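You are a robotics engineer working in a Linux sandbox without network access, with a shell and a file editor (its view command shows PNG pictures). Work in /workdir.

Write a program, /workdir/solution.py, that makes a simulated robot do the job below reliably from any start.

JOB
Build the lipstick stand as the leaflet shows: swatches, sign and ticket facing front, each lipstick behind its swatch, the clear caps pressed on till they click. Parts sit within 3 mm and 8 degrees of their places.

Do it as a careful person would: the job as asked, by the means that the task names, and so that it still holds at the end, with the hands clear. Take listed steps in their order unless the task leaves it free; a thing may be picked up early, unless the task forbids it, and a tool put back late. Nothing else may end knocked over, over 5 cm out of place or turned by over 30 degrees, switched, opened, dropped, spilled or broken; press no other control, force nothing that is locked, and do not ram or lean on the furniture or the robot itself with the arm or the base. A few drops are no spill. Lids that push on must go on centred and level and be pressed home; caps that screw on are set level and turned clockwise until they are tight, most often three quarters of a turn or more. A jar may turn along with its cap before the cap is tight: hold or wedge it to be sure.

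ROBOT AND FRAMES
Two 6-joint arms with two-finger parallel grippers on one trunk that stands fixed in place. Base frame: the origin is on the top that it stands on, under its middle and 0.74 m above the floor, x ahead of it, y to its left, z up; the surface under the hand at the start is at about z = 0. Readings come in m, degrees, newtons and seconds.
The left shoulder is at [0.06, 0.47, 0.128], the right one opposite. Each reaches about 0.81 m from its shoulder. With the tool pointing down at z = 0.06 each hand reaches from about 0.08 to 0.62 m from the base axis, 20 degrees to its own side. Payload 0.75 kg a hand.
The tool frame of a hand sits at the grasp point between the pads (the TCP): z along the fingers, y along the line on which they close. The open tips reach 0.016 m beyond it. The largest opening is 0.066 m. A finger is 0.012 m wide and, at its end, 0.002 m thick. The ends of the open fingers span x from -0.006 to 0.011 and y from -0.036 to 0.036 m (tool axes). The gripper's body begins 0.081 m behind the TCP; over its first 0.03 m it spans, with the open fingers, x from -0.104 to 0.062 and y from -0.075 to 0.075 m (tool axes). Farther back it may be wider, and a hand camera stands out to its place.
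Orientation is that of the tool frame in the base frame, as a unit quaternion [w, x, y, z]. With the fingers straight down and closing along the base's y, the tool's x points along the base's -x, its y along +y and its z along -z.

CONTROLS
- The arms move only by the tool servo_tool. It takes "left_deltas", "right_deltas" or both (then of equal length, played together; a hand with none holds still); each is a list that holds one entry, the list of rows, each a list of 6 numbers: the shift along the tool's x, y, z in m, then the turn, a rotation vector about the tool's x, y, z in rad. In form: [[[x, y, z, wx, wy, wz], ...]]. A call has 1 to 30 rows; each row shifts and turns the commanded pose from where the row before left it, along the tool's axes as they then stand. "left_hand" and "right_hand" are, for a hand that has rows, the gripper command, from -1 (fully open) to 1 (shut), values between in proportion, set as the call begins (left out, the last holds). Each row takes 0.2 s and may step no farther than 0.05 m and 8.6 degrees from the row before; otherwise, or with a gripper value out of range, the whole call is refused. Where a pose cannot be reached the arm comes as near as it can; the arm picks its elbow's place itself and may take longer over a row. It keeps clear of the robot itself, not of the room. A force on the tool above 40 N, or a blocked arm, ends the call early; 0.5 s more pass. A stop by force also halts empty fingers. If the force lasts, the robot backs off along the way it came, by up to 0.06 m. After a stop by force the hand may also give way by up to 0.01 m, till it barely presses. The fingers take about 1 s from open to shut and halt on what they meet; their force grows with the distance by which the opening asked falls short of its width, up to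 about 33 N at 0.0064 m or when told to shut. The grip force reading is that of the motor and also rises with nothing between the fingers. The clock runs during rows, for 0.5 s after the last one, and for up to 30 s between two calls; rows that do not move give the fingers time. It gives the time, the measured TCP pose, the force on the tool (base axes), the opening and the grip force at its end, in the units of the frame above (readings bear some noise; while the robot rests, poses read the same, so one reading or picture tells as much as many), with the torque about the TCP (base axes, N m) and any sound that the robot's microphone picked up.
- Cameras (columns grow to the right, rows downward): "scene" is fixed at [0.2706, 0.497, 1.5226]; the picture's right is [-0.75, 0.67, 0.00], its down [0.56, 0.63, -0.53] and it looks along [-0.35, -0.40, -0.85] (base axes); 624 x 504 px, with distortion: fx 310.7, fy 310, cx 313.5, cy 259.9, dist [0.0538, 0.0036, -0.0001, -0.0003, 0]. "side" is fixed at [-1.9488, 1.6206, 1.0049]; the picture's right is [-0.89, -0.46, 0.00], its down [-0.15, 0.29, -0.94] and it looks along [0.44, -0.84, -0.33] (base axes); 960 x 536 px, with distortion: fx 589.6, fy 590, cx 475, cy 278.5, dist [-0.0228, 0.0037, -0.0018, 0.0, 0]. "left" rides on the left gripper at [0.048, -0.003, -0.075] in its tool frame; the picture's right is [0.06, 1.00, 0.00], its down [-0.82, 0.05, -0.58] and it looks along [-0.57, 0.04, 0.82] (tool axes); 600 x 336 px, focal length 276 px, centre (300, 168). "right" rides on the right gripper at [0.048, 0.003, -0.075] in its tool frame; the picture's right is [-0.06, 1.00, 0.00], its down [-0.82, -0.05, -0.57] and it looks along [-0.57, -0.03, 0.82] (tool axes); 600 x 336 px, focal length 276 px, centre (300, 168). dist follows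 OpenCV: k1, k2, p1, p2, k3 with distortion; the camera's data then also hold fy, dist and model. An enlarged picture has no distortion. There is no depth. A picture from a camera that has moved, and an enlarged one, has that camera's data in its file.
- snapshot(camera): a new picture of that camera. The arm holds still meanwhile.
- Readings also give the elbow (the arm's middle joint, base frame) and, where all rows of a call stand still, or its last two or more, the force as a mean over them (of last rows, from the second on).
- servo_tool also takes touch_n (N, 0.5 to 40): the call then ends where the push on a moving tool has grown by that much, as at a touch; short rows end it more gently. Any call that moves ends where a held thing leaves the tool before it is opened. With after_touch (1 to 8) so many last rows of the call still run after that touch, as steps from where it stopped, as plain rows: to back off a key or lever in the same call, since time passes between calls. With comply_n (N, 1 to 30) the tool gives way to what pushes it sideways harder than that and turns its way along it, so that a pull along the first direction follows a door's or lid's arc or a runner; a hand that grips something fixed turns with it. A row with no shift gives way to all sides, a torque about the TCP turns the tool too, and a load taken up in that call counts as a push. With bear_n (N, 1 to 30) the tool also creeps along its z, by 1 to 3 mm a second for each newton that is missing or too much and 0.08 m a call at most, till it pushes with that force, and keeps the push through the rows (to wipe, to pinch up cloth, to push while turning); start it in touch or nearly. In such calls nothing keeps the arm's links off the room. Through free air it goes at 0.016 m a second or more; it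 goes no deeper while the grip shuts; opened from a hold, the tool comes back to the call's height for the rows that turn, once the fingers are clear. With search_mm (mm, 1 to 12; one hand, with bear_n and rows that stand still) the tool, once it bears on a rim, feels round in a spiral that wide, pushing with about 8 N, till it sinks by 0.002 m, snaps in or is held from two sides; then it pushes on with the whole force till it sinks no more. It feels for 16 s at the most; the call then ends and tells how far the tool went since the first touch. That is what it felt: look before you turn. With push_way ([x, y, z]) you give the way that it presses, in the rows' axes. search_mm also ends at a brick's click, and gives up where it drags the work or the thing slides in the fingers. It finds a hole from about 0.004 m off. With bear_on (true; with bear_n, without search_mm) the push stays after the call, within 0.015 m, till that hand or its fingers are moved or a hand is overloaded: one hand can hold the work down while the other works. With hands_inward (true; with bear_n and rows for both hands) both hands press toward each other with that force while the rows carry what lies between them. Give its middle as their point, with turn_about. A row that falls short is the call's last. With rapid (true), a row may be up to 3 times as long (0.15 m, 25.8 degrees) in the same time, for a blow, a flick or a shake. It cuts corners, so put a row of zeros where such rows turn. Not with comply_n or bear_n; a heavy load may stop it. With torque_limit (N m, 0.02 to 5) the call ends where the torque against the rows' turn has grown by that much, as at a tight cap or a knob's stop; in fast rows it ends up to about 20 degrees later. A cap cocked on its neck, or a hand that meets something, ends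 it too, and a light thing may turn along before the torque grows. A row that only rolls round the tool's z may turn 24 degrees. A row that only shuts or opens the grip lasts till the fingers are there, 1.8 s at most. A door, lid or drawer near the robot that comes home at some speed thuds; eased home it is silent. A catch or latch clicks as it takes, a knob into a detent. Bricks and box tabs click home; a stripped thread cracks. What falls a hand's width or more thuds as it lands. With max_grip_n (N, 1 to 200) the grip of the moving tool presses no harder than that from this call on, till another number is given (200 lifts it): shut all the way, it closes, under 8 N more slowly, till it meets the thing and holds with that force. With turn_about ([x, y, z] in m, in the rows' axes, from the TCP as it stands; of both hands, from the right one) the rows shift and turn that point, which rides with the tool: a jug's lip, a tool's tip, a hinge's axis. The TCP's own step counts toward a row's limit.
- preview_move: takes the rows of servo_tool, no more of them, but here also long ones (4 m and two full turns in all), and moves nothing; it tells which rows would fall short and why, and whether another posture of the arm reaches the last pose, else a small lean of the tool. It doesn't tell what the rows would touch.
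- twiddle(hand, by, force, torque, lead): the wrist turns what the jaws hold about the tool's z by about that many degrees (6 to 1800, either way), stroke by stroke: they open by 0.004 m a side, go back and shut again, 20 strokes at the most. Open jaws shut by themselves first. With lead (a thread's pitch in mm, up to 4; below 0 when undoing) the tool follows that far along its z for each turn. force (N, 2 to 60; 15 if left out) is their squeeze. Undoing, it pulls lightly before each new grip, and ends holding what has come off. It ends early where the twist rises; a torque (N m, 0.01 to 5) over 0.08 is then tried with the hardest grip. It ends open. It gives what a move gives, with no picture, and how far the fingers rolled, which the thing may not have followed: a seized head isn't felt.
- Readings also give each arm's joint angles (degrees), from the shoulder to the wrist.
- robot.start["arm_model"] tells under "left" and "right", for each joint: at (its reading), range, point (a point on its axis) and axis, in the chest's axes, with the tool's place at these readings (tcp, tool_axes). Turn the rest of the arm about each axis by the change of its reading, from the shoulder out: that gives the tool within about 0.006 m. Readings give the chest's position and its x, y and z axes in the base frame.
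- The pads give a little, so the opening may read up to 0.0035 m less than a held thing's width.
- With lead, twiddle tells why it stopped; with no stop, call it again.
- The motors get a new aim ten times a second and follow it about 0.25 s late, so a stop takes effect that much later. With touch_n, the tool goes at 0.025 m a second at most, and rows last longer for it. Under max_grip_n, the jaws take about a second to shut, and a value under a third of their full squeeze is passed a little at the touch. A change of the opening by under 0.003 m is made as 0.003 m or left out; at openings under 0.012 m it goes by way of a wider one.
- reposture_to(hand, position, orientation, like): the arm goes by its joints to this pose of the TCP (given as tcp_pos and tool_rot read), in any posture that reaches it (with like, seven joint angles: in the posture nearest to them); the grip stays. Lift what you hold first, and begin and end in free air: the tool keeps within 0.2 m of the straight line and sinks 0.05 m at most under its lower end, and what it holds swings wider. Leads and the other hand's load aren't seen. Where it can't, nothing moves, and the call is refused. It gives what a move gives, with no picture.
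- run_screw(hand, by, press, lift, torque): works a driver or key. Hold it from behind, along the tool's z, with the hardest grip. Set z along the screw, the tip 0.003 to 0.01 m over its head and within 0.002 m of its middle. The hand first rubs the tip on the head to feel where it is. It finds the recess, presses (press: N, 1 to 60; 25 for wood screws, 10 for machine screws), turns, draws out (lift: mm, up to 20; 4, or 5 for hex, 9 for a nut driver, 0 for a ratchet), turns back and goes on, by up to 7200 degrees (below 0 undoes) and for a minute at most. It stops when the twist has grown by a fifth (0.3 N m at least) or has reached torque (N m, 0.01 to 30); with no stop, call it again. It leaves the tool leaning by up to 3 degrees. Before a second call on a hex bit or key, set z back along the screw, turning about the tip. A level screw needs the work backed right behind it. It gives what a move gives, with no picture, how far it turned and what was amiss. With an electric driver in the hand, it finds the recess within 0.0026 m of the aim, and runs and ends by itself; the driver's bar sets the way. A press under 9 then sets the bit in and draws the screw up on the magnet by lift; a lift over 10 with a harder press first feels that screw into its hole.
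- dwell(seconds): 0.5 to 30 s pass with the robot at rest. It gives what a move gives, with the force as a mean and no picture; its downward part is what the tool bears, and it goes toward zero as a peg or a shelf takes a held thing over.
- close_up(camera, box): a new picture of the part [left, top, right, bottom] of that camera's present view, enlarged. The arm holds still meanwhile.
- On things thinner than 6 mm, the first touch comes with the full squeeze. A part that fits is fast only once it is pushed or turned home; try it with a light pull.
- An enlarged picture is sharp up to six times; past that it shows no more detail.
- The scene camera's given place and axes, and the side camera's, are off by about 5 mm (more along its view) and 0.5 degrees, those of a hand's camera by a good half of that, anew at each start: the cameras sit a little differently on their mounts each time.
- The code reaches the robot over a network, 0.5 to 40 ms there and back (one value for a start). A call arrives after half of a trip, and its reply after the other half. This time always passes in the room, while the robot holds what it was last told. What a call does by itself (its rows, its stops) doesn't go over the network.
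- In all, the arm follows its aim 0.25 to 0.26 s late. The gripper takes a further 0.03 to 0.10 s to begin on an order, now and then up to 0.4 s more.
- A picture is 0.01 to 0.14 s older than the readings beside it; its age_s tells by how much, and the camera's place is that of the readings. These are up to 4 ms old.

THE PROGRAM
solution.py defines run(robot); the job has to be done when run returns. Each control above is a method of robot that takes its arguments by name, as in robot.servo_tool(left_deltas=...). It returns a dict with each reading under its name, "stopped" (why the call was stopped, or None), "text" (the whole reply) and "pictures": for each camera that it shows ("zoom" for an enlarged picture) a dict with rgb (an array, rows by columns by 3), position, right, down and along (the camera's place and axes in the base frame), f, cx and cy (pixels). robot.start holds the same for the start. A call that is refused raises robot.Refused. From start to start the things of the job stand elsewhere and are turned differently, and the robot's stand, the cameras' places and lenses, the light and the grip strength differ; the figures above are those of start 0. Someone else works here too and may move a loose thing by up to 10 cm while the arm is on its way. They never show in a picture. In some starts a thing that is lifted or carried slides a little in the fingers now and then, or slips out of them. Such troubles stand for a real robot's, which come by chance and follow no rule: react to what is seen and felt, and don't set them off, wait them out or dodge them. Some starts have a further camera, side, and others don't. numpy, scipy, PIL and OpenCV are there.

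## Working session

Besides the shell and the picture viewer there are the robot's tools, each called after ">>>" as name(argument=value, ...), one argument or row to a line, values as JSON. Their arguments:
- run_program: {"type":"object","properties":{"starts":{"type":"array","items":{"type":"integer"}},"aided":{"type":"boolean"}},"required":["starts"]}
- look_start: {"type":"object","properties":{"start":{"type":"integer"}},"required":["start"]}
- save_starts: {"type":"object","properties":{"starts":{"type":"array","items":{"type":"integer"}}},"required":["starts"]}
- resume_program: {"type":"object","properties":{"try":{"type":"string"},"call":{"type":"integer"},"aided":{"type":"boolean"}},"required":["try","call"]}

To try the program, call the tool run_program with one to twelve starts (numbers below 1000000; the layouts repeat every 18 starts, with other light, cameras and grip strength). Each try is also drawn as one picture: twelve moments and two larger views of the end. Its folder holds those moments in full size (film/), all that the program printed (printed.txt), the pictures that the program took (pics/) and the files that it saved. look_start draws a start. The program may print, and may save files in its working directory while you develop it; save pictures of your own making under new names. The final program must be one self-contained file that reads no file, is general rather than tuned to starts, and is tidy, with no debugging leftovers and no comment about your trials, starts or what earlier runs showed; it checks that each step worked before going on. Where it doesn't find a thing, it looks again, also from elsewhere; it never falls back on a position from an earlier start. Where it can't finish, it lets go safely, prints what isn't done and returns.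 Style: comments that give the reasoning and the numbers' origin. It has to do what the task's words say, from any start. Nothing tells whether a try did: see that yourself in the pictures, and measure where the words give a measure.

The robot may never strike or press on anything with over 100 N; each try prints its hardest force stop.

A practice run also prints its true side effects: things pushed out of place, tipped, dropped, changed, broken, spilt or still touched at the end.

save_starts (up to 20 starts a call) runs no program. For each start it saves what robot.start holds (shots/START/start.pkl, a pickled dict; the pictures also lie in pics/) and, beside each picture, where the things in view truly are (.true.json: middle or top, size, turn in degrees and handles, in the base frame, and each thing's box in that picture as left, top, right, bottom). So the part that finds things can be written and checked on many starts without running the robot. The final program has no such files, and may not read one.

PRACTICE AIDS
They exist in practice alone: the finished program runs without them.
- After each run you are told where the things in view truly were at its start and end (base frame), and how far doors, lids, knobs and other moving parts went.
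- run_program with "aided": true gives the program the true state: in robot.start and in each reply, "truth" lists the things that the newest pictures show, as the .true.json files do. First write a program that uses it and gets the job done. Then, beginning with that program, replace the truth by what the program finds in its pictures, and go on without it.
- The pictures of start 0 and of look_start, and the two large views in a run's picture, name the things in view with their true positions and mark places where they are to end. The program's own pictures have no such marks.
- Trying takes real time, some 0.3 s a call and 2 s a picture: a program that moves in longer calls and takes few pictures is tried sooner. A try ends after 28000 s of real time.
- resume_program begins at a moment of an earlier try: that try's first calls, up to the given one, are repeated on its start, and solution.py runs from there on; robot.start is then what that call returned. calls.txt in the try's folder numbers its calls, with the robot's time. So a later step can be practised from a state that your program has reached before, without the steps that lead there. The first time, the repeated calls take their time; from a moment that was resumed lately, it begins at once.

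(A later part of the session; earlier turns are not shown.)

View /workdir/runs/002_start1/pics/000_scene.png

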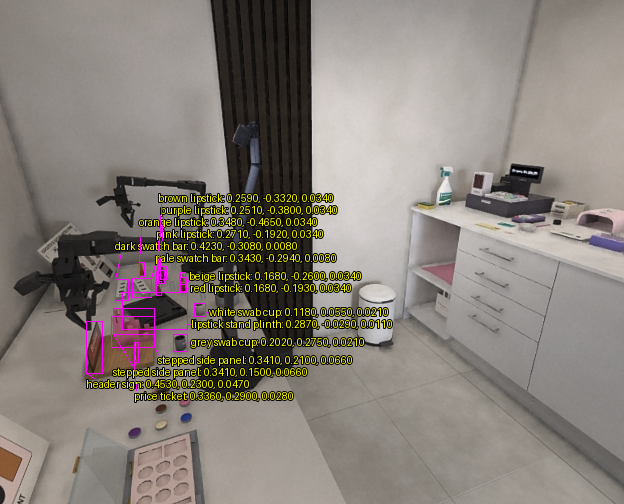

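View /workdir/tmp/m1.png

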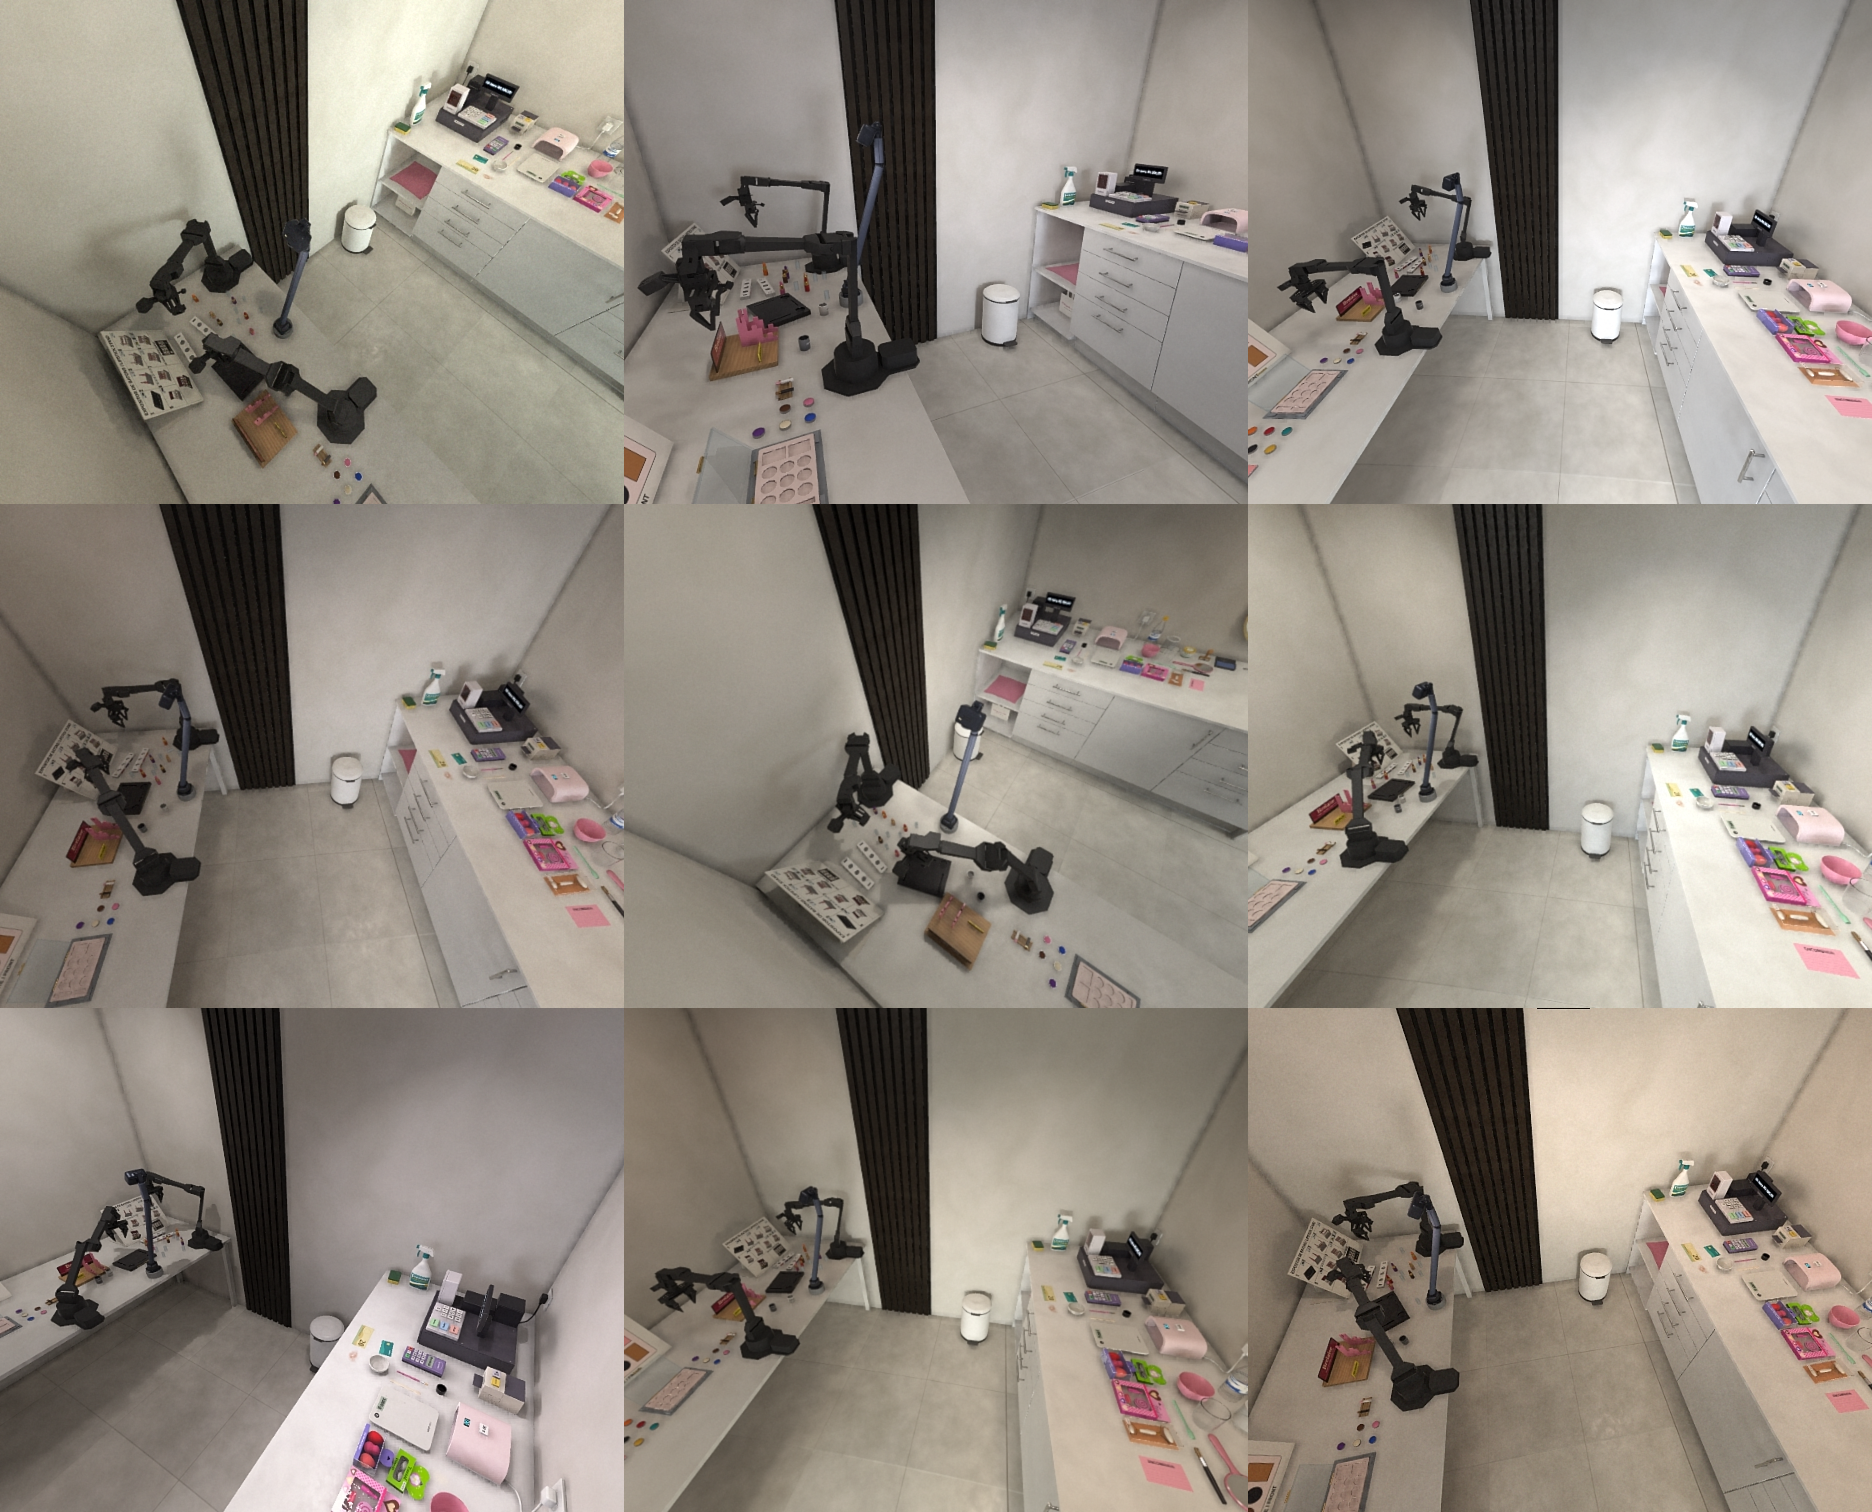

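View /workdir/tmp/m2.png

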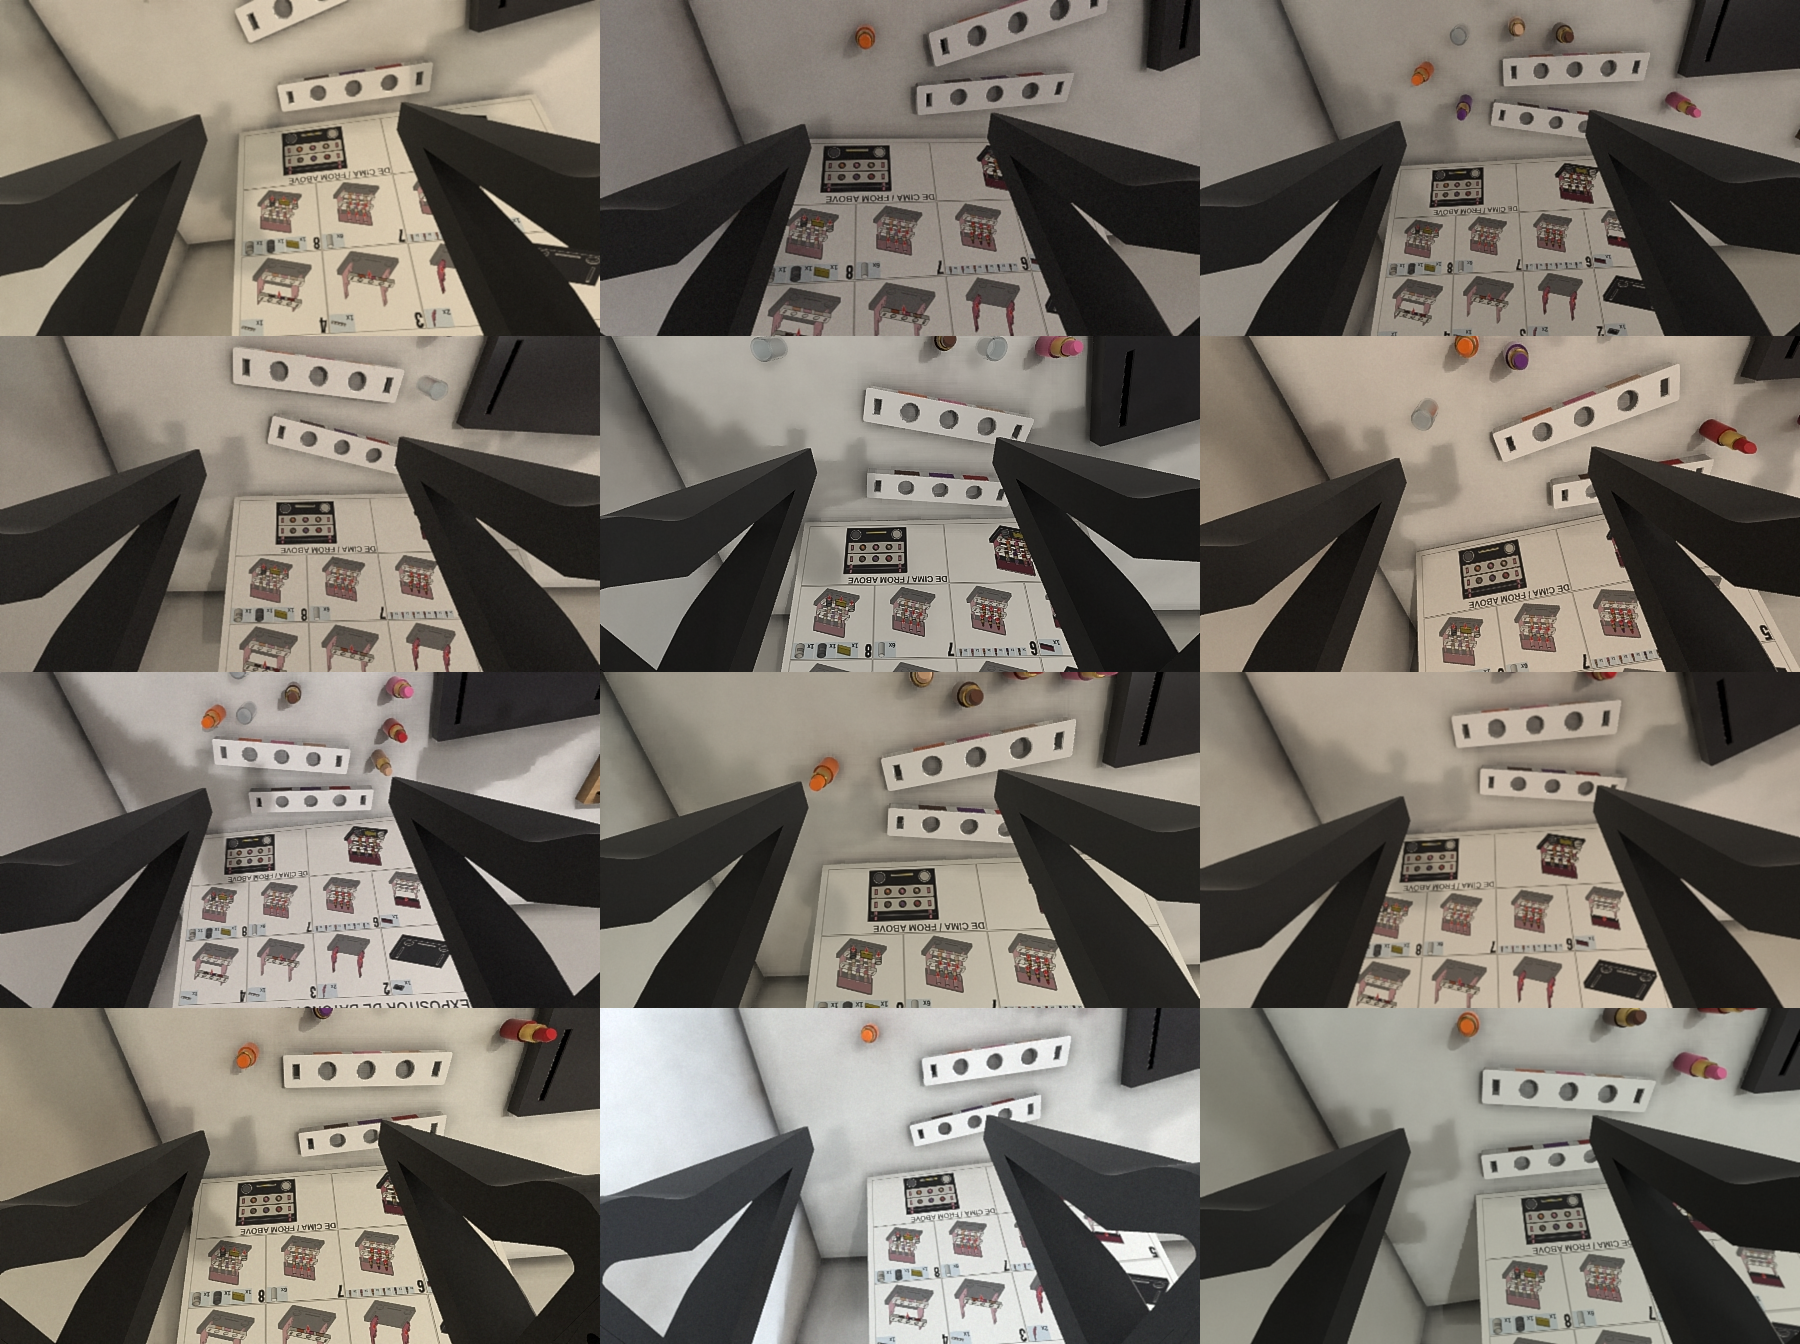

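```bash
cd /workdir; cat > solution.py <<'EOF'
import numpy as np, cv2, pickle
from scipy.spatial.transform import Rotation as Rot
def q2R(q): return Rot.from_quat([q[1],q[2],q[3],q[0]]).as_matrix()
DOWN=np.diag([-1.,1,-1])
def Rz(d): return Rot.from_euler('z',d,degrees=True).as_matrix()
def Ry(d): return Rot.from_euler('y',d,degrees=True).as_matrix()
def run(robot):
    st={'r':robot.start}
    def pose(h):
        r=st['r']; return np.array(r[h+'_tcp_pos']),q2R(r[h+'_tool_rot'])
    def goto(h,p,R,**kw):
        p0,R0=pose(h); p=np.array(p)
        rv=Rot.from_matrix(R0.T@R).as_rotvec()
        n=int(max(1,np.ceil(np.linalg.norm(p-p0)/0.03),np.ceil(np.degrees(np.linalg.norm(rv))/7)))
        rows=[];Rc=R0
        for i in range(n):
            rows.append(list(Rc.T@(p-p0)/n)+list(rv/n)); Rc=Rc@Rot.from_rotvec(rv/n).as_matrix()
        rows=[[float(x) for x in r] for r in rows]
        st['r']=r=robot.servo_tool(**{h+'_deltas':[rows]},**kw)
        p1,R1=pose(h)
        print(h,'goto',p.round(4),'got err',((p1-p)*1000).round(1),np.degrees(Rot.from_matrix(R1@R.T).as_rotvec()).round(2),r['stopped'],list(r['pictures']),r['clock'],r[h+'_joint angles'],r[h+'_contact_force'])
    def save(n,r,k):
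        cv2.imwrite(n+'.png',r['pictures'][k]['rgb'][:,:,::-1]); print(n,r['pictures'][k]['rgb'].shape,r['pictures'][k]['f'])
    print(robot.start.get('truth'))
    goto('left',[0.25,0.3,0.3],DOWN)
    print(st['r']['text'])
    goto('right',[0.36,-0.2,0.25],Ry(-15)@DOWN,right_hand=-1)
    save('a0',robot.snapshot(camera='right'),'right')
    # leaflet above the fingers
    goto('right',[0.33,-0.2,0.30],Ry(-40)@DOWN,right_hand=-1)
    save('a1',robot.snapshot(camera='right'),'right')
    save('a2',robot.close_up(camera='right',box=[150,0,450,168]),'zoom')
    goto('right',[0.36,-0.2,0.36],Ry(-35)@DOWN,right_hand=-1)
    save('a3',robot.snapshot(camera='right'),'right')
    for i,b in enumerate([[150,0,300,84],[300,0,450,84],[150,70,300,154],[300,70,450,154]]):
        save('a4%d'%i,robot.close_up(camera='right',box=b),'zoom')
    goto('right',[0.22,-0.25,0.30],Ry(45)@DOWN,right_hand=-1)
    save('a5',robot.snapshot(camera='right'),'right')
    goto('right',[0.25,-0.25,0.30],Ry(15)@DOWN,right_hand=-1)
    save('a6',robot.snapshot(camera='right'),'right')
    goto('left',[0.25,0.25,0.3],Ry(5)@DOWN)
    save('a7',robot.snapshot(camera='left'),'left')
    goto('left',[0.25,0.0,0.25],Ry(15)@DOWN)
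    r=robot.snapshot(camera='left')
    save('a8',r,'left')
    print(r['text']); print(r.keys()); print(r.get('truth'))
EOF
```

```text
(no output)
```

>>> run_program(
  starts=[0],
  aided=true,
)

```text
start 0: the program ran to its end; ended at 15 s after 20 calls; force stops 0; side effects: none; picture: runs/003_start0/film.png
truly, at the start (base frame, m): lipstick stand plinth middle [0.27, 0.021, 0.011], turned -85.0 degrees; stepped side panel middle [0.291, 0.26, 0.066], turned -90.0 degrees; stepped side panel middle [0.291, 0.2, 0.066], turned -90.0 degrees; pale swatch bar middle [0.289, -0.251, 0.008], turned -79.0 degrees; dark swatch bar middle [0.406, -0.226, 0.008], turned -92.0 degrees; header sign middle [0.403, 0.28, 0.047], turned -90.0 degrees; white swab cup middle [0.087, 0.207, 0.021], turned -65.0 degrees; grey swab cup middle [0.174, 0.249, 0.021], turned -62.0 degrees; beige lipstick middle [0.222, -0.291, 0.034], turned -93.0 degrees; pink lipstick middle [0.127, -0.089, 0.034], turned -63.0 degrees; orange lipstick middle [0.239, -0.43, 0.034], turned -120.0 degrees; red lipstick middle [0.1, -0.174, 0.034], turned -66.0 degrees; purple lipstick middle [0.097, -0.287, 0.034], turned -126.0 degrees; brown lipstick middle [0.218, -0.234, 0.034], turned -88.0 degrees; lipstick stand leaflet middle [0.551, -0.194, 0.133], turned -92.0 degrees
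truly, at the end (base frame, m): lipstick stand plinth middle [0.27, 0.021, 0.011], turned -85.0 degrees; stepped side panel middle [0.291, 0.26, 0.066], turned -90.0 degrees; stepped side panel middle [0.291, 0.2, 0.066], turned -90.0 degrees; pale swatch bar middle [0.289, -0.251, 0.008], turned -79.0 degrees; dark swatch bar middle [0.406, -0.226, 0.008], turned -92.0 degrees; header sign middle [0.403, 0.28, 0.047], turned -90.0 degrees; price ticket middle [0.286, 0.34, 0.028], turned -90.0 degrees; white swab cup middle [0.087, 0.207, 0.021], turned -65.0 degrees; grey swab cup middle [0.174, 0.249, 0.021], turned -62.0 degrees; beige lipstick middle [0.222, -0.291, 0.034], turned -93.0 degrees; pink lipstick middle [0.127, -0.089, 0.034], turned -63.0 degrees; orange lipstick middle [0.239, -0.43, 0.034], turned -120.0 degrees; red lipstick middle [0.1, -0.174, 0.034], turned -66.0 degrees; purple lipstick middle [0.097, -0.287, 0.034], turned -126.0 degrees; brown lipstick middle [0.218, -0.234, 0.034], turned -88.0 degrees; lipstick cap middle [0.207, -0.125, 0.022], turned -90.0 degrees
86  0.2 ] None [] 14.7 [61.9, 44.1, 0.0, 17.0, 15.2, 125.0, 70.2] [-1.8, 3.1, 0.6]
a8 (336, 600, 3) 275.5
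taken
dict_keys(['stopped', 'text', 'taken', 'truth', 'pictures'])
[{'name': 'lipstick stand plinth', 'centre': [0.27, 0.021, 0.011], 'size': [0.22, 0.17, 0.022], 'yaw': -85.0, 'tilt': 0, 'foot_top_z': [0.0, 0.022]}, {'name': 'stepped side panel', 'centre': [0.291, 0.26, 0.066], 'size': [0.006, 0.11, 0.124], 'yaw': -90.0, 'tilt': 0, 'foot_top_z': [0.004, 0.128]}, {'name': 'stepped side panel', 'centre': [0.291, 0.2, 0.066], 'size': [0.006, 0.11, 0.124], 'yaw': -90.0, 'tilt': 0, 'foot_top_z': [0.004, 0.128]}, {'name': 'pale swatch bar', 'centre': [0.289, -0.251, 0.008], 'size': [0.2, 0.038, 0.016], 'yaw': -79.0, 'tilt': 0, 'foot_top_z': [0.0, 0.016]}, {'name': 'dark swatch bar', 'centre': [0.406, -0.226, 0.008], 'size': [0.2, 0.038, 0.016], 'yaw': -92.0, 'tilt': 0, 'foot_top_z': [0.0, 0.016]}, {'name': 'header sign', 'centre': [0.403, 0.28, 0.047], 'size': [0.2, 0.003, 0.085], 'yaw': -90.0, 'tilt': 2, 'foot_top_z': [0.004, 0.089]}, {'name': 'price ticket', 'centre': [0.286, 0.34, 0.028], 'size': [0.07, 0.003, 0.04], 'yaw': -90.0, 'tilt': 0, 'foot_top_z': [0.008, 0.048]}, {'name': 'white swab cup', 'centre': [0.087, 0.207, 0.021], 'size': [0.036, 0.036, 0.042], 'yaw': -65.0, 'tilt': 0, 'foot_top_z': [0.0, 0.042]}, {'name': 'grey swab cup', 'centre': [0.174, 0.249, 0.021], 'size': [0.036, 0.036, 0.042], 'yaw': -62.0, 'tilt': 0, 'foot_top_z': [0.0, 0.042]}, {'name': 'beige lipstick', 'centre': [0.222, -0.291, 0.034], 'size': [0.021, 0.021, 0.068], 'yaw': -93.0, 'tilt': 0, 'foot_top_z': [0.0, 0.068]}, {'name': 'pink lipstick', 'centre': [0.127, -0.089, 0.034], 'size': [0.021, 0.021, 0.068], 'yaw': -63.0, 'tilt': 0, 'foot_top_z': [0.0, 0.068]}, {'name': 'orange lipstick', 'centre': [0.239, -0.43, 0.034], 'size': [0.021, 0.021, 0.068], 'yaw': -120.0, 'tilt': 0, 'foot_top_z': [0.0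, 0.068]}, {'name': 'red lipstick', 'centre': [0.1, -0.174, 0.034], 'size': [0.021, 0.021, 0.068], 'yaw': -66.0, 'tilt': 0, 'foot_top_z': [0.0, 0.068]}, {'name': 'purple lipstick', 'centre': [0.097, -0.287, 0.034], 'size': [0.021, 0.021, 0.068], 'yaw': -126.0, 'tilt': 0, 'foot_top_z': [0.0, 0.068]}, {'name': 'brown lipstick', 'centre': [0.218, -0.234, 0.034], 'size': [0.021, 0.021, 0.068], 'yaw': -88.0, 'tilt': 0, 'foot_top_z': [0.0, 0.068]}, {'name': 'lipstick cap', 'centre': [0.207, -0.125, 0.022], 'size': [0.021, 0.021, 0.043], 'yaw': -90.0, 'tilt': 0, 'foot_top_z': [0.0, 0.043]}]
```

```bash
cd /workdir; ls runs/003_start0 runs/003_start0/pics runs/003_start0/film; cut -c1-330 runs/003_start0/printed.txt | head -50; cat runs/003_start0/calls.txt | cut -c1-200
```

```text
runs/003_start0:
a0.png
a1.png
a2.png
a3.png
a40.png
a41.png
a42.png
a43.png
a5.png
a6.png
a7.png
a8.png
calls.txt
film
film.png
pics
printed.txt
solution.py

runs/003_start0/film:
00_0s.png
01_0s.png
02_6s.png
03_6s.png
04_6s.png
05_6s.png
06_11s.png
07_11s.png
08_11s.png
09_11s.png
10_15s.png
11_15s.png

runs/003_start0/pics:
000_left.json
000_left.png
000_right.json
000_right.png
000_scene.json
000_scene.png
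000_side.json
000_side.png
003_right.json
003_right.png
006_right.json
006_right.png
007_zoom.json
007_zoom.png
009_right.json
009_right.png
010_zoom.json
010_zoom.png
011_zoom.json
011_zoom.png
012_zoom.json
012_zoom.png
013_zoom.json
013_zoom.png
015_right.json
015_right.png
018_right.json
018_right.png
020_left.json
020_left.png
022_left.json
022_left.png
[{'name': 'lipstick stand plinth', 'centre': [0.27, 0.021, 0.011], 'size': [0.22, 0.17, 0.022], 'yaw': -85.0, 'tilt': 0, 'foot_top_z': [0.0, 0.022]}, {'name': 'stepped side panel', 'centre': [0.291, 0.26, 0.066], 'size': [0.006, 0.11, 0.124], 'yaw': -90.0, 'tilt': 0, 'foot_top_z': [0.004, 0.128]}, {'name': 'stepped side panel', 
left goto [0.25 0.3  0.3 ] got err [ 0.5 -0.7  0.1] [-0.34  0.11  0.23] None [] 2.8 [41.5, -18.2, 0.0, 95.0, 0.4, 103.0, 41.8] [4.5, -4.4, 4.1]
clock: 2.8
left_tcp_pos: [0.2505, 0.2993, 0.3001]
left_tool_rot: [-0.001, -0.002, 1.0, -0.003]
left_contact_force: [4.5, -4.4, 4.1]
left_wrist_torque: [-0.09, -0.17, 0.02]
left_width: 0.066
left_grip_force: 0.0
left_joint angles: [41.5, -18.2, 0.0, 95.0, 0.4, 103.0, 41.8]
left_elbow: [0.032, 0.495, 0.4321]
right_tcp_pos: [0.3134, -0.2762, 0.3074]
right_tool_rot: [-0.006, -0.002, 1.0, -0.004]
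right_contact_force: [-1.4, 0.1, -1.2]
right_wrist_torque: [-0.06, 0.01, -0.06]
right_width: 0.066
right_grip_force: 0.0
right_joint angles: [37.3, -5.4, 0.0, 80.9, 0.1, 105.3, 37.2]
right_elbow: [0.085, -0.4511, 0.4319]
left joints allow a turn about the tool's z of: [210.0, -130.0]
chest position: [0.0002, -0.0, 0.1278]
chest axes: [[1.0, 0.0, 0.0], [0.0, 1.0, 0.0], [0.0, 0.0, 1.0]]
right goto [ 0.36 -0.2   0.25] got err [-0.6 -0.7  2.9] [ 0.21 -0.17  0.14] None [] 4.1 [47.3, 1.1, 0.0, 85.3, -11.0, 83.1, 47.4] [0.8, 0.4, 3.1]
a0 (336, 600, 3) 275.5
right goto [ 0.33 -0.2   0.3 ] got err [ 0.7  3.2 -7.3] [-0.69  0.59 -0.13] None [] 5.5 [62.4, -9.2, 0.0, 96.7, -35.9, 75.5, 66.2] [3.0, 6.1, 3.3]
a1 (336, 600, 3) 275.5
a2 (336, 600, 3) 550.9
right goto [ 0.36 -0.2   0.36] got err [-2.3 -4.4  3.9] [ 0.66 -0.75  0.21] None [] 6.7 [55.5, -4.8, 0.0, 76.6, -28.5, 86.0, 51.9] [-3.1, -4.8, -4.4]
a3 (336, 600, 3) 275.5
a40 (336, 600, 3) 1101.9
a41 (336, 600, 3) 1101.9
a42 (336, 600, 3) 1101.9
a43 (336, 600, 3) 1101.9
right goto [ 0.22 -0.25  0.3 ] got err [12.3  6.4  6.7] [ 0.34 -7.66 -0.39] None [] 9.9 [37.5, 2.5, 0.0, 79.8, 27.5, 125.4, 48.2] [1.5, 1.9, 1.8]
a5 (336, 600, 3) 275.5
right goto [ 0.25 -0.25  0.3 ] got err [ 2.3  0.1 -3.9] [-0.61  1.68 -0.27] None [] 11.3 [41.6, -3.8, 0.0, 83.0, 11.6, 113.4, 45.3] [5.8, 3.5, 4.7]
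a6 (336, 600, 3) 275.5
left goto [0.25 0.25 0.3 ] got err [-2.2  5.   1. ] [-0.01 -0.53 -0.34] None [] 12.2 [46.6, -10.5, 0.0, 87.8, 3.4, 105.9, 47.1] [-3.8, 3.2, -5.4]
a7 (336, 600, 3) 275.5
left goto [0.25 0.   0.25] got err [ 2.6 17.2  3.6] [ 0.26 -0.86  0.2 ] None [] 14.7 [61.9, 44.1, 0.0, 17.0, 15.2, 125.0, 70.2] [-1.8, 3.1, 0.6]
a8 (336, 600, 3) 275.5
taken
dict_keys(['stopped', 'text', 'taken', 'truth', 'pictures'])
[{'name': 'lipstick stand plinth', 'centre': [0.27, 0.021, 0.011], 'size': [0.22, 0.17, 0.022], 'yaw': -85.0, 'tilt': 0, 'foot_top_z': [0.0, 0.022]}, {'name': 'stepped side panel', 'centre': [0.291, 0.26, 0.066], 'size': [0.006, 0.11, 0.124], 'yaw': -90.0, 'tilt': 0, 'foot_top_z': [0.004, 0.128]}, {'name': 'stepped side panel', 
1 2.8 s servo_tool
2 4.1 s servo_tool
3 4.2 s snapshot
4 5.5 s servo_tool
5 5.5 s snapshot
6 5.6 s close_up
7 6.7 s servo_tool
8 6.8 s snapshot
9 6.8 s close_up
10 6.8 s close_up
11 6.9 s close_up
12 6.9 s close_up
13 9.9 s servo_tool
14 9.9 s snapshot
15 11.3 s servo_tool
16 11.3 s snapshot
17 12.2 s servo_tool
18 12.3 s snapshot
19 14.7 s servo_tool
20 14.7 s snapshot
```

View /workdir/runs/003_start0/film.png

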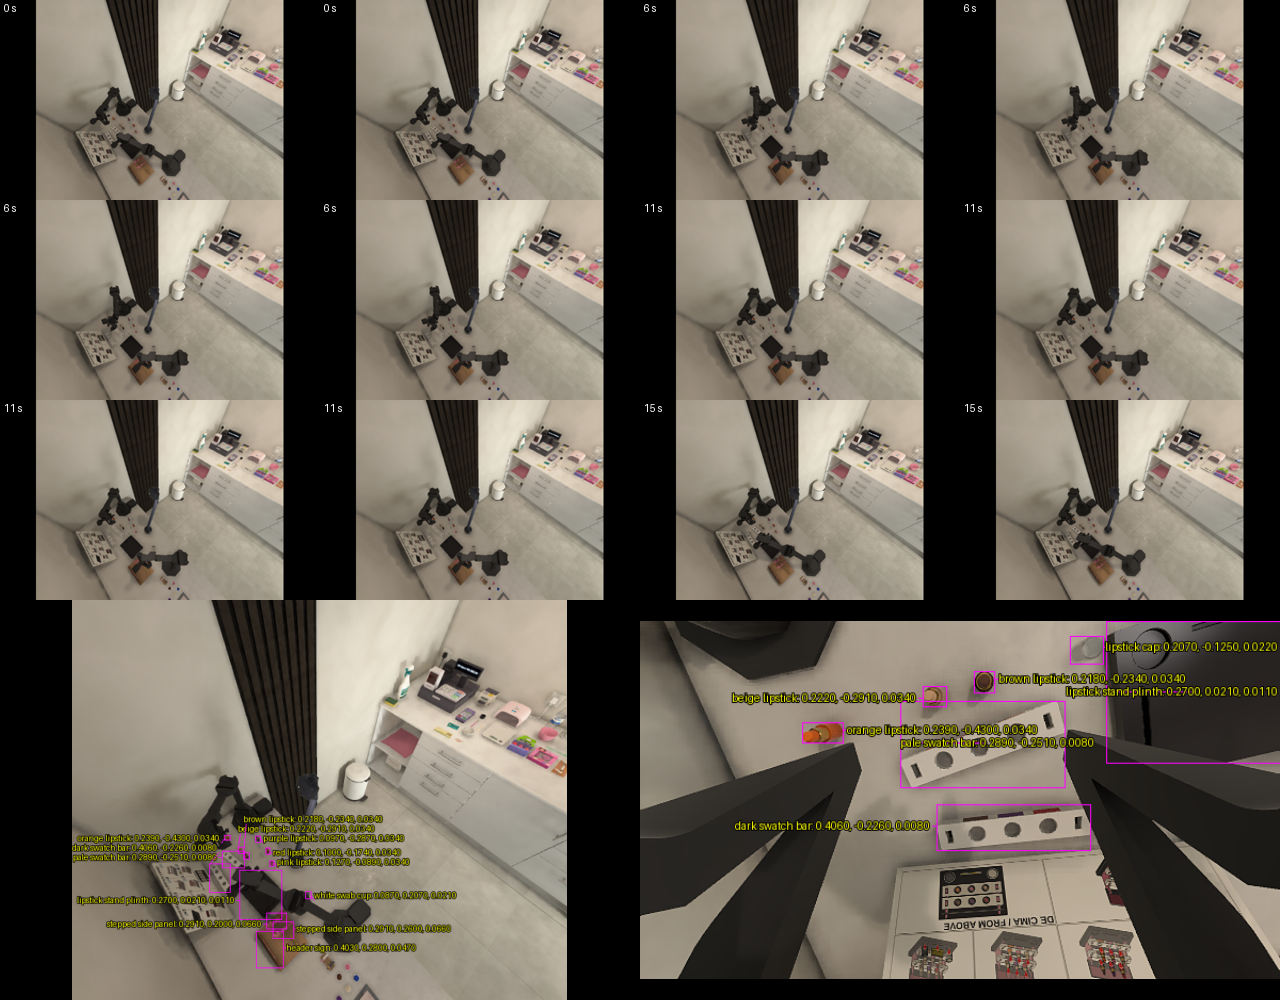

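```bash
cd /workdir; cat > mont.py <<'EOF'
import cv2, numpy as np, sys
def mont(files,out,cols=2,rot=False,scale=1.0,label=True):
    ims=[]
    for f in files:
        im=cv2.imread(f) if isinstance(f,str) else f
        if rot: im=im[::-1,::-1].copy()
        if scale!=1: im=cv2.resize(im,None,fx=scale,fy=scale,interpolation=cv2.INTER_CUBIC if scale>1 else cv2.INTER_AREA)
        if label and isinstance(f,str): cv2.putText(im,f.split('/')[-1][:-4],(3,14),0,0.5,(0,255,255),1)
        ims.append(im)
    h=max(i.shape[0] for i in ims);w=max(i.shape[1] for i in ims)
    rows=(len(ims)+cols-1)//cols
    M=np.zeros((rows*h,cols*w,3),np.uint8)
    for k,i in enumerate(ims): M[k//cols*h:k//cols*h+i.shape[0],k%cols*w:k%cols*w+i.shape[1]]=i
    cv2.imwrite(out,M)
if __name__=='__main__':
    import argparse
    a=argparse.ArgumentParser(); a.add_argument('files',nargs='+'); a.add_argument('-c',type=int,default=2); a.add_argument('-r',action='store_true'); a.add_argument('-s',type=float,default=1); a.add_argument('-o',default='tmp/m.png')
    a=a.parse_args(); mont(a.files,a.o,a.c,a.r,a.s)
EOF
R=runs/003_start0; python3 mont.py $R/a0.png $R/a1.png $R/a2.png $R/a3.png $R/a5.png $R/a6.png $R/a7.png $R/a8.png -r
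```

```text
(no output)
```

View /workdir/tmp/m.png

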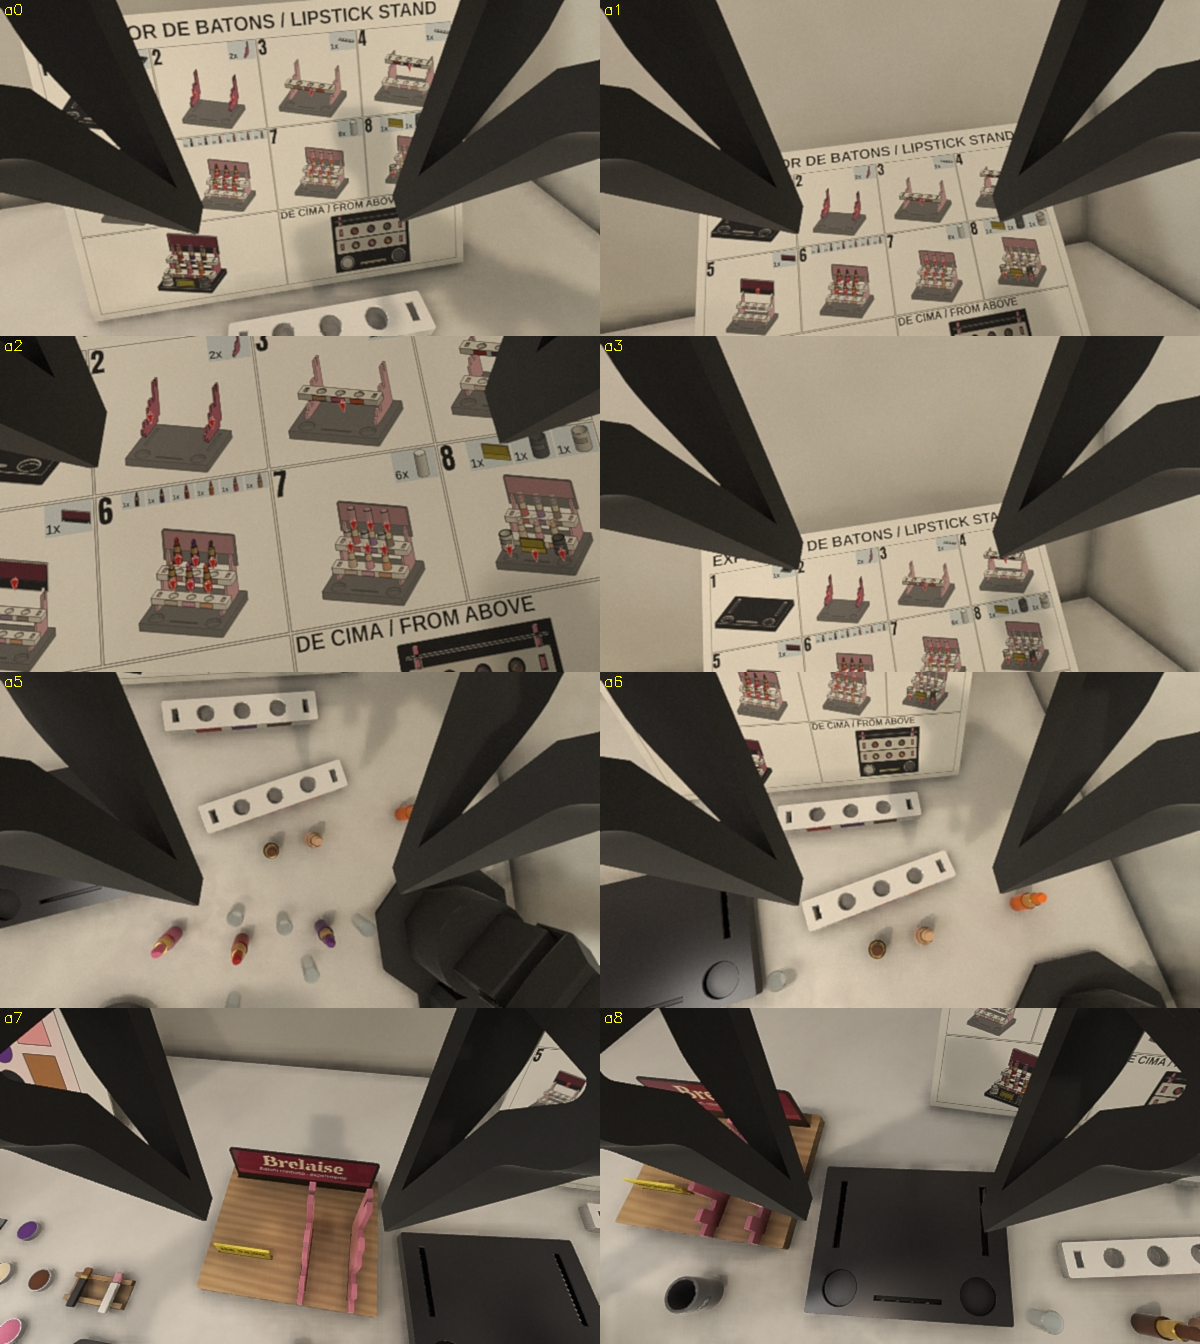

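```bash
cd /workdir; python3 - <<'EOF'
s=open('solution.py').read()
i=s.index("    print(robot.start.get('truth'))")
s=s[:i]+'''
    def zoom(n,h,cx,cy,z):
        w,hh=600/z,336/z
        save(n,robot.close_up(camera=h,box=[cx-w/2,cy-hh/2,cx+w/2,cy+hh/2]),'zoom')
    goto('left',[0.25,0.3,0.3],DOWN)
    goto('right',[0.33,-0.2,0.27],Ry(-40)@DOWN,right_hand=-1)
    goto('right',[0.36,-0.22,0.2],Ry(-40)@DOWN,right_hand=-1)
    save('b0',robot.snapshot(camera='right'),'right')
    for i,(x,y) in enumerate([(230,40),(350,40),(230,100),(350,100)]): zoom('b0%d'%i,'right',x,y,5)
    goto('right',[0.36,-0.25,0.15],Ry(-25)@DOWN,right_hand=-1)
    save('b1',robot.snapshot(camera='right'),'right')
    for i,(x,y) in enumerate([(280,60),(280,130),(280,220),(440,60)]): zoom('b1%d'%i,'right',x,y,3)
    goto('right',[0.36,-0.12,0.15],Ry(-25)@DOWN,right_hand=-1)
    save('b2',robot.snapshot(camera='right'),'right')
    for i,(x,y) in enumerate([(300,60),(300,130),(300,220)]): zoom('b2%d'%i,'right',x,y,3)
    goto('right',[0.33,-0.2,0.27],Ry(-20)@DOWN,right_hand=-1)
    goto('right',[0.2,-0.3,0.2],DOWN,right_hand=-1)
    goto('right',[0.14,-0.27,0.13],Rz(0)@DOWN,right_hand=-1)
    save('c0',robot.snapshot(camera='right'),'right')
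    zoom('c1','right',300,100,2.5)
    goto('right',[0.2,-0.3,0.25],DOWN,right_hand=-1)
    goto('left',[0.29,0.33,0.25],Rz(-90)@DOWN)
    goto('left',[0.29,0.36,0.15],Rz(-90)@Ry(-25)@DOWN)
    save('d0',robot.snapshot(camera='left'),'left')
    zoom('d1','left',300,100,2)
    goto('left',[0.29,0.33,0.25],Rz(-90)@DOWN)
    goto('left',[0.24,0.26,0.2],Rz(0)@DOWN)
    save('d2',robot.snapshot(camera='left'),'left')
    zoom('d3','left',300,100,2)
    goto('left',[0.24,0.05,0.2],Rz(-30)@DOWN)
    goto('left',[0.22,0.02,0.13],Rz(0)@DOWN)
    save('d4',robot.snapshot(camera='left'),'left')
'''
open('solution.py','w').write(s)
EOF
```

```text
(no output)
```

>>> run_program(
  starts=[0],
)

```text
start 0: the program ran to its end; ended at 28 s after 36 calls; force stops 0; side effects: none; picture: runs/004_start0/film.png
truly, at the start (base frame, m): lipstick stand plinth middle [0.27, 0.021, 0.011], turned -85.0 degrees; stepped side panel middle [0.291, 0.26, 0.066], turned -90.0 degrees; stepped side panel middle [0.291, 0.2, 0.066], turned -90.0 degrees; pale swatch bar middle [0.289, -0.251, 0.008], turned -79.0 degrees; dark swatch bar middle [0.406, -0.226, 0.008], turned -92.0 degrees; header sign middle [0.403, 0.28, 0.047], turned -90.0 degrees; white swab cup middle [0.087, 0.207, 0.021], turned -65.0 degrees; grey swab cup middle [0.174, 0.249, 0.021], turned -62.0 degrees; beige lipstick middle [0.222, -0.291, 0.034], turned -93.0 degrees; pink lipstick middle [0.127, -0.089, 0.034], turned -63.0 degrees; orange lipstick middle [0.239, -0.43, 0.034], turned -120.0 degrees; red lipstick middle [0.1, -0.174, 0.034], turned -66.0 degrees; purple lipstick middle [0.097, -0.287, 0.034], turned -126.0 degrees; brown lipstick middle [0.218, -0.234, 0.034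], turned -88.0 degrees; lipstick stand leaflet middle [0.551, -0.194, 0.133], turned -92.0 degrees
truly, at the end (base frame, m): lipstick stand plinth middle [0.27, 0.021, 0.011], turned -85.0 degrees; stepped side panel middle [0.291, 0.26, 0.066], turned -90.0 degrees; stepped side panel middle [0.291, 0.2, 0.066], turned -90.0 degrees; pale swatch bar middle [0.289, -0.251, 0.008], turned -79.0 degrees; dark swatch bar middle [0.406, -0.226, 0.008], turned -92.0 degrees; header sign middle [0.403, 0.28, 0.047], turned -90.0 degrees; price ticket middle [0.286, 0.34, 0.028], turned -90.0 degrees; white swab cup middle [0.087, 0.207, 0.021], turned -65.0 degrees; grey swab cup middle [0.174, 0.249, 0.021], turned -62.0 degrees; beige lipstick middle [0.222, -0.291, 0.034], turned -93.0 degrees; pink lipstick middle [0.127, -0.089, 0.034], turned -63.0 degrees; orange lipstick middle [0.239, -0.43, 0.034], turned -120.0 degrees; red lipstick middle [0.1, -0.174, 0.034], turned -66.0 degrees; purple lipstick middle [0.097, -0.287, 0.034], turned -126.0 degrees; brown lipstick middle [0.218, -0.234, 0.034], turned -88.0 degrees; lipstick cap middle [0.207, -0.125, 0.022], turned -90.0 degrees
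to [ 0.36 -0.25  0.15] got err [1.  0.3 0.5] [ 0.11 -0.65  0.02] None [] 7.1 [45.7, -6.5, 0.0, 116.4, -22.4, 53.7, 56.4] [-0.2, 1.3, 2.8]
b1 (336, 600, 3) 275.5
b10 (336, 600, 3) 826.4
b11 (336, 600, 3) 826.4
b12 (336, 600, 3) 826.4
b13 (336, 600, 3) 826.4
right goto [ 0.36 -0.12  0.15] got err [-2.5 -3.3 -5.4] [-0.14  0.63  0.09] None [] 8.9 [58.2, 11.9, 0.0, 94.1, -23.4, 62.8, 66.9] [-3.6, -6.0, -2.6]
b2 (336, 600, 3) 275.5
b20 (336, 600, 3) 826.4
b21 (336, 600, 3) 826.4
b22 (336, 600, 3) 826.4
right goto [ 0.33 -0.2   0.27] got err [ 3.   3.2 -7.4] [-1.02  0.55 -0.18] None [] 10.6 [53.3, -2.5, 0.0, 88.6, -16.2, 83.2, 53.7] [1.3, 0.3, -4.3]
right goto [ 0.2 -0.3  0.2] got err [18.7 15.9 11.4] [-0.23 -2.98 -0.11] stopped in row 6 (right hand): the arm was blocked (upper arm on something outside); the commanded pose is now the measured one [] 12.5 [51.5, -22.8, 0.0, 116.0, -2.4, 85.1, 51.8] [0.5, -1.2, -2.6]
right goto [ 0.14 -0.27  0.13] got err [ 74.4 -16.5  62.2] [-0.69 -2.29 -2.87] stopped in row 3 (right hand): the arm was blocked (upper arm on something outside); the commanded pose is now the measured one [] 13.6 [51.8, -22.8, 0.0, 119.6, -2.3, 82.3, 55.0] [-0.7, -1.3, -4.1]
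c0 (336, 600, 3) 275.5
c1 (336, 600, 3) 688.7
right goto [ 0.2  -0.3   0.25] got err [  1.1   6.9 -14.7] [-3.1   1.83  1.03] stopped in row 3 (right hand): the arm was blocked (upper arm on something outside); the commanded pose is now the measured one [] 15.3 [51.8, -22.7, 0.0, 111.4, -0.4, 95.0, 50.7] [-0.9, 0.4, 0.4]
left goto [0.29 0.33 0.25] got err [-0.6  0.   2.9] [-0.41 -0.24  0.32] None [] 18.4 [31.3, -17.2, 0.0, 103.3, 0.1, 93.5, -58.4] [-0.4, 0.6, 2.8]
left goto [0.29 0.36 0.15] got err [0.2 1.6 1.6] [ 0.58 -0.18 -0.46] None [] 19.8 [6.5, -21.1, 0.0, 129.7, 25.7, 70.5, -92.6] [0.1, 0.1, 3.3]
d0 (336, 600, 3) 275.5
d1 (336, 600, 3) 550.9
left goto [0.29 0.33 0.25] got err [-0.8  0.5 -3.8] [-0.73  0.57  0.49] None [] 21.3 [30.7, -17.1, 0.0, 104.5, 0.8, 92.7, -58.9] [-5.0, 3.3, -4.8]
left goto [0.24 0.26 0.2 ] got err [2.  0.5 2.7] [ 0.11 -0.57 -0.34] None [] 24.4 [49.3, -15.4, 0.0, 111.2, -0.5, 83.9, 49.1] [0.1, -0.5, 3.4]
d2 (336, 600, 3) 275.5
d3 (336, 600, 3) 550.9
left goto [0.24 0.05 0.2 ] got err [ 0.8  2.3 -5.1] [1.03 0.32 0.45] None [] 26.6 [66.6, 20.1, 0.0, 68.9, -0.1, 92.1, 37.1] [-3.6, 9.0, -3.7]
left goto [0.22 0.02 0.13] got err [ 0.1 -4.6  3.2] [-0.46 -0.34 -0.57] None [] 28.2 [70.6, 25.4, 0.0, 72.3, -0.1, 81.7, 70.0] [0.2, 0.7, 2.2]
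d4 (336, 600, 3) 275.5
```

```bash
cd /workdir; R=runs/004_start0; python3 mont.py $R/b0.png $R/b1.png $R/b10.png $R/b11.png $R/b12.png $R/b20.png $R/b21.png $R/b22.png -r;  python3 mont.py $R/c0.png $R/c1.png $R/d0.png $R/d1.png $R/d2.png $R/d3.png $R/d4.png -r -o tmp/m2.png
```

```text
(no output)
```

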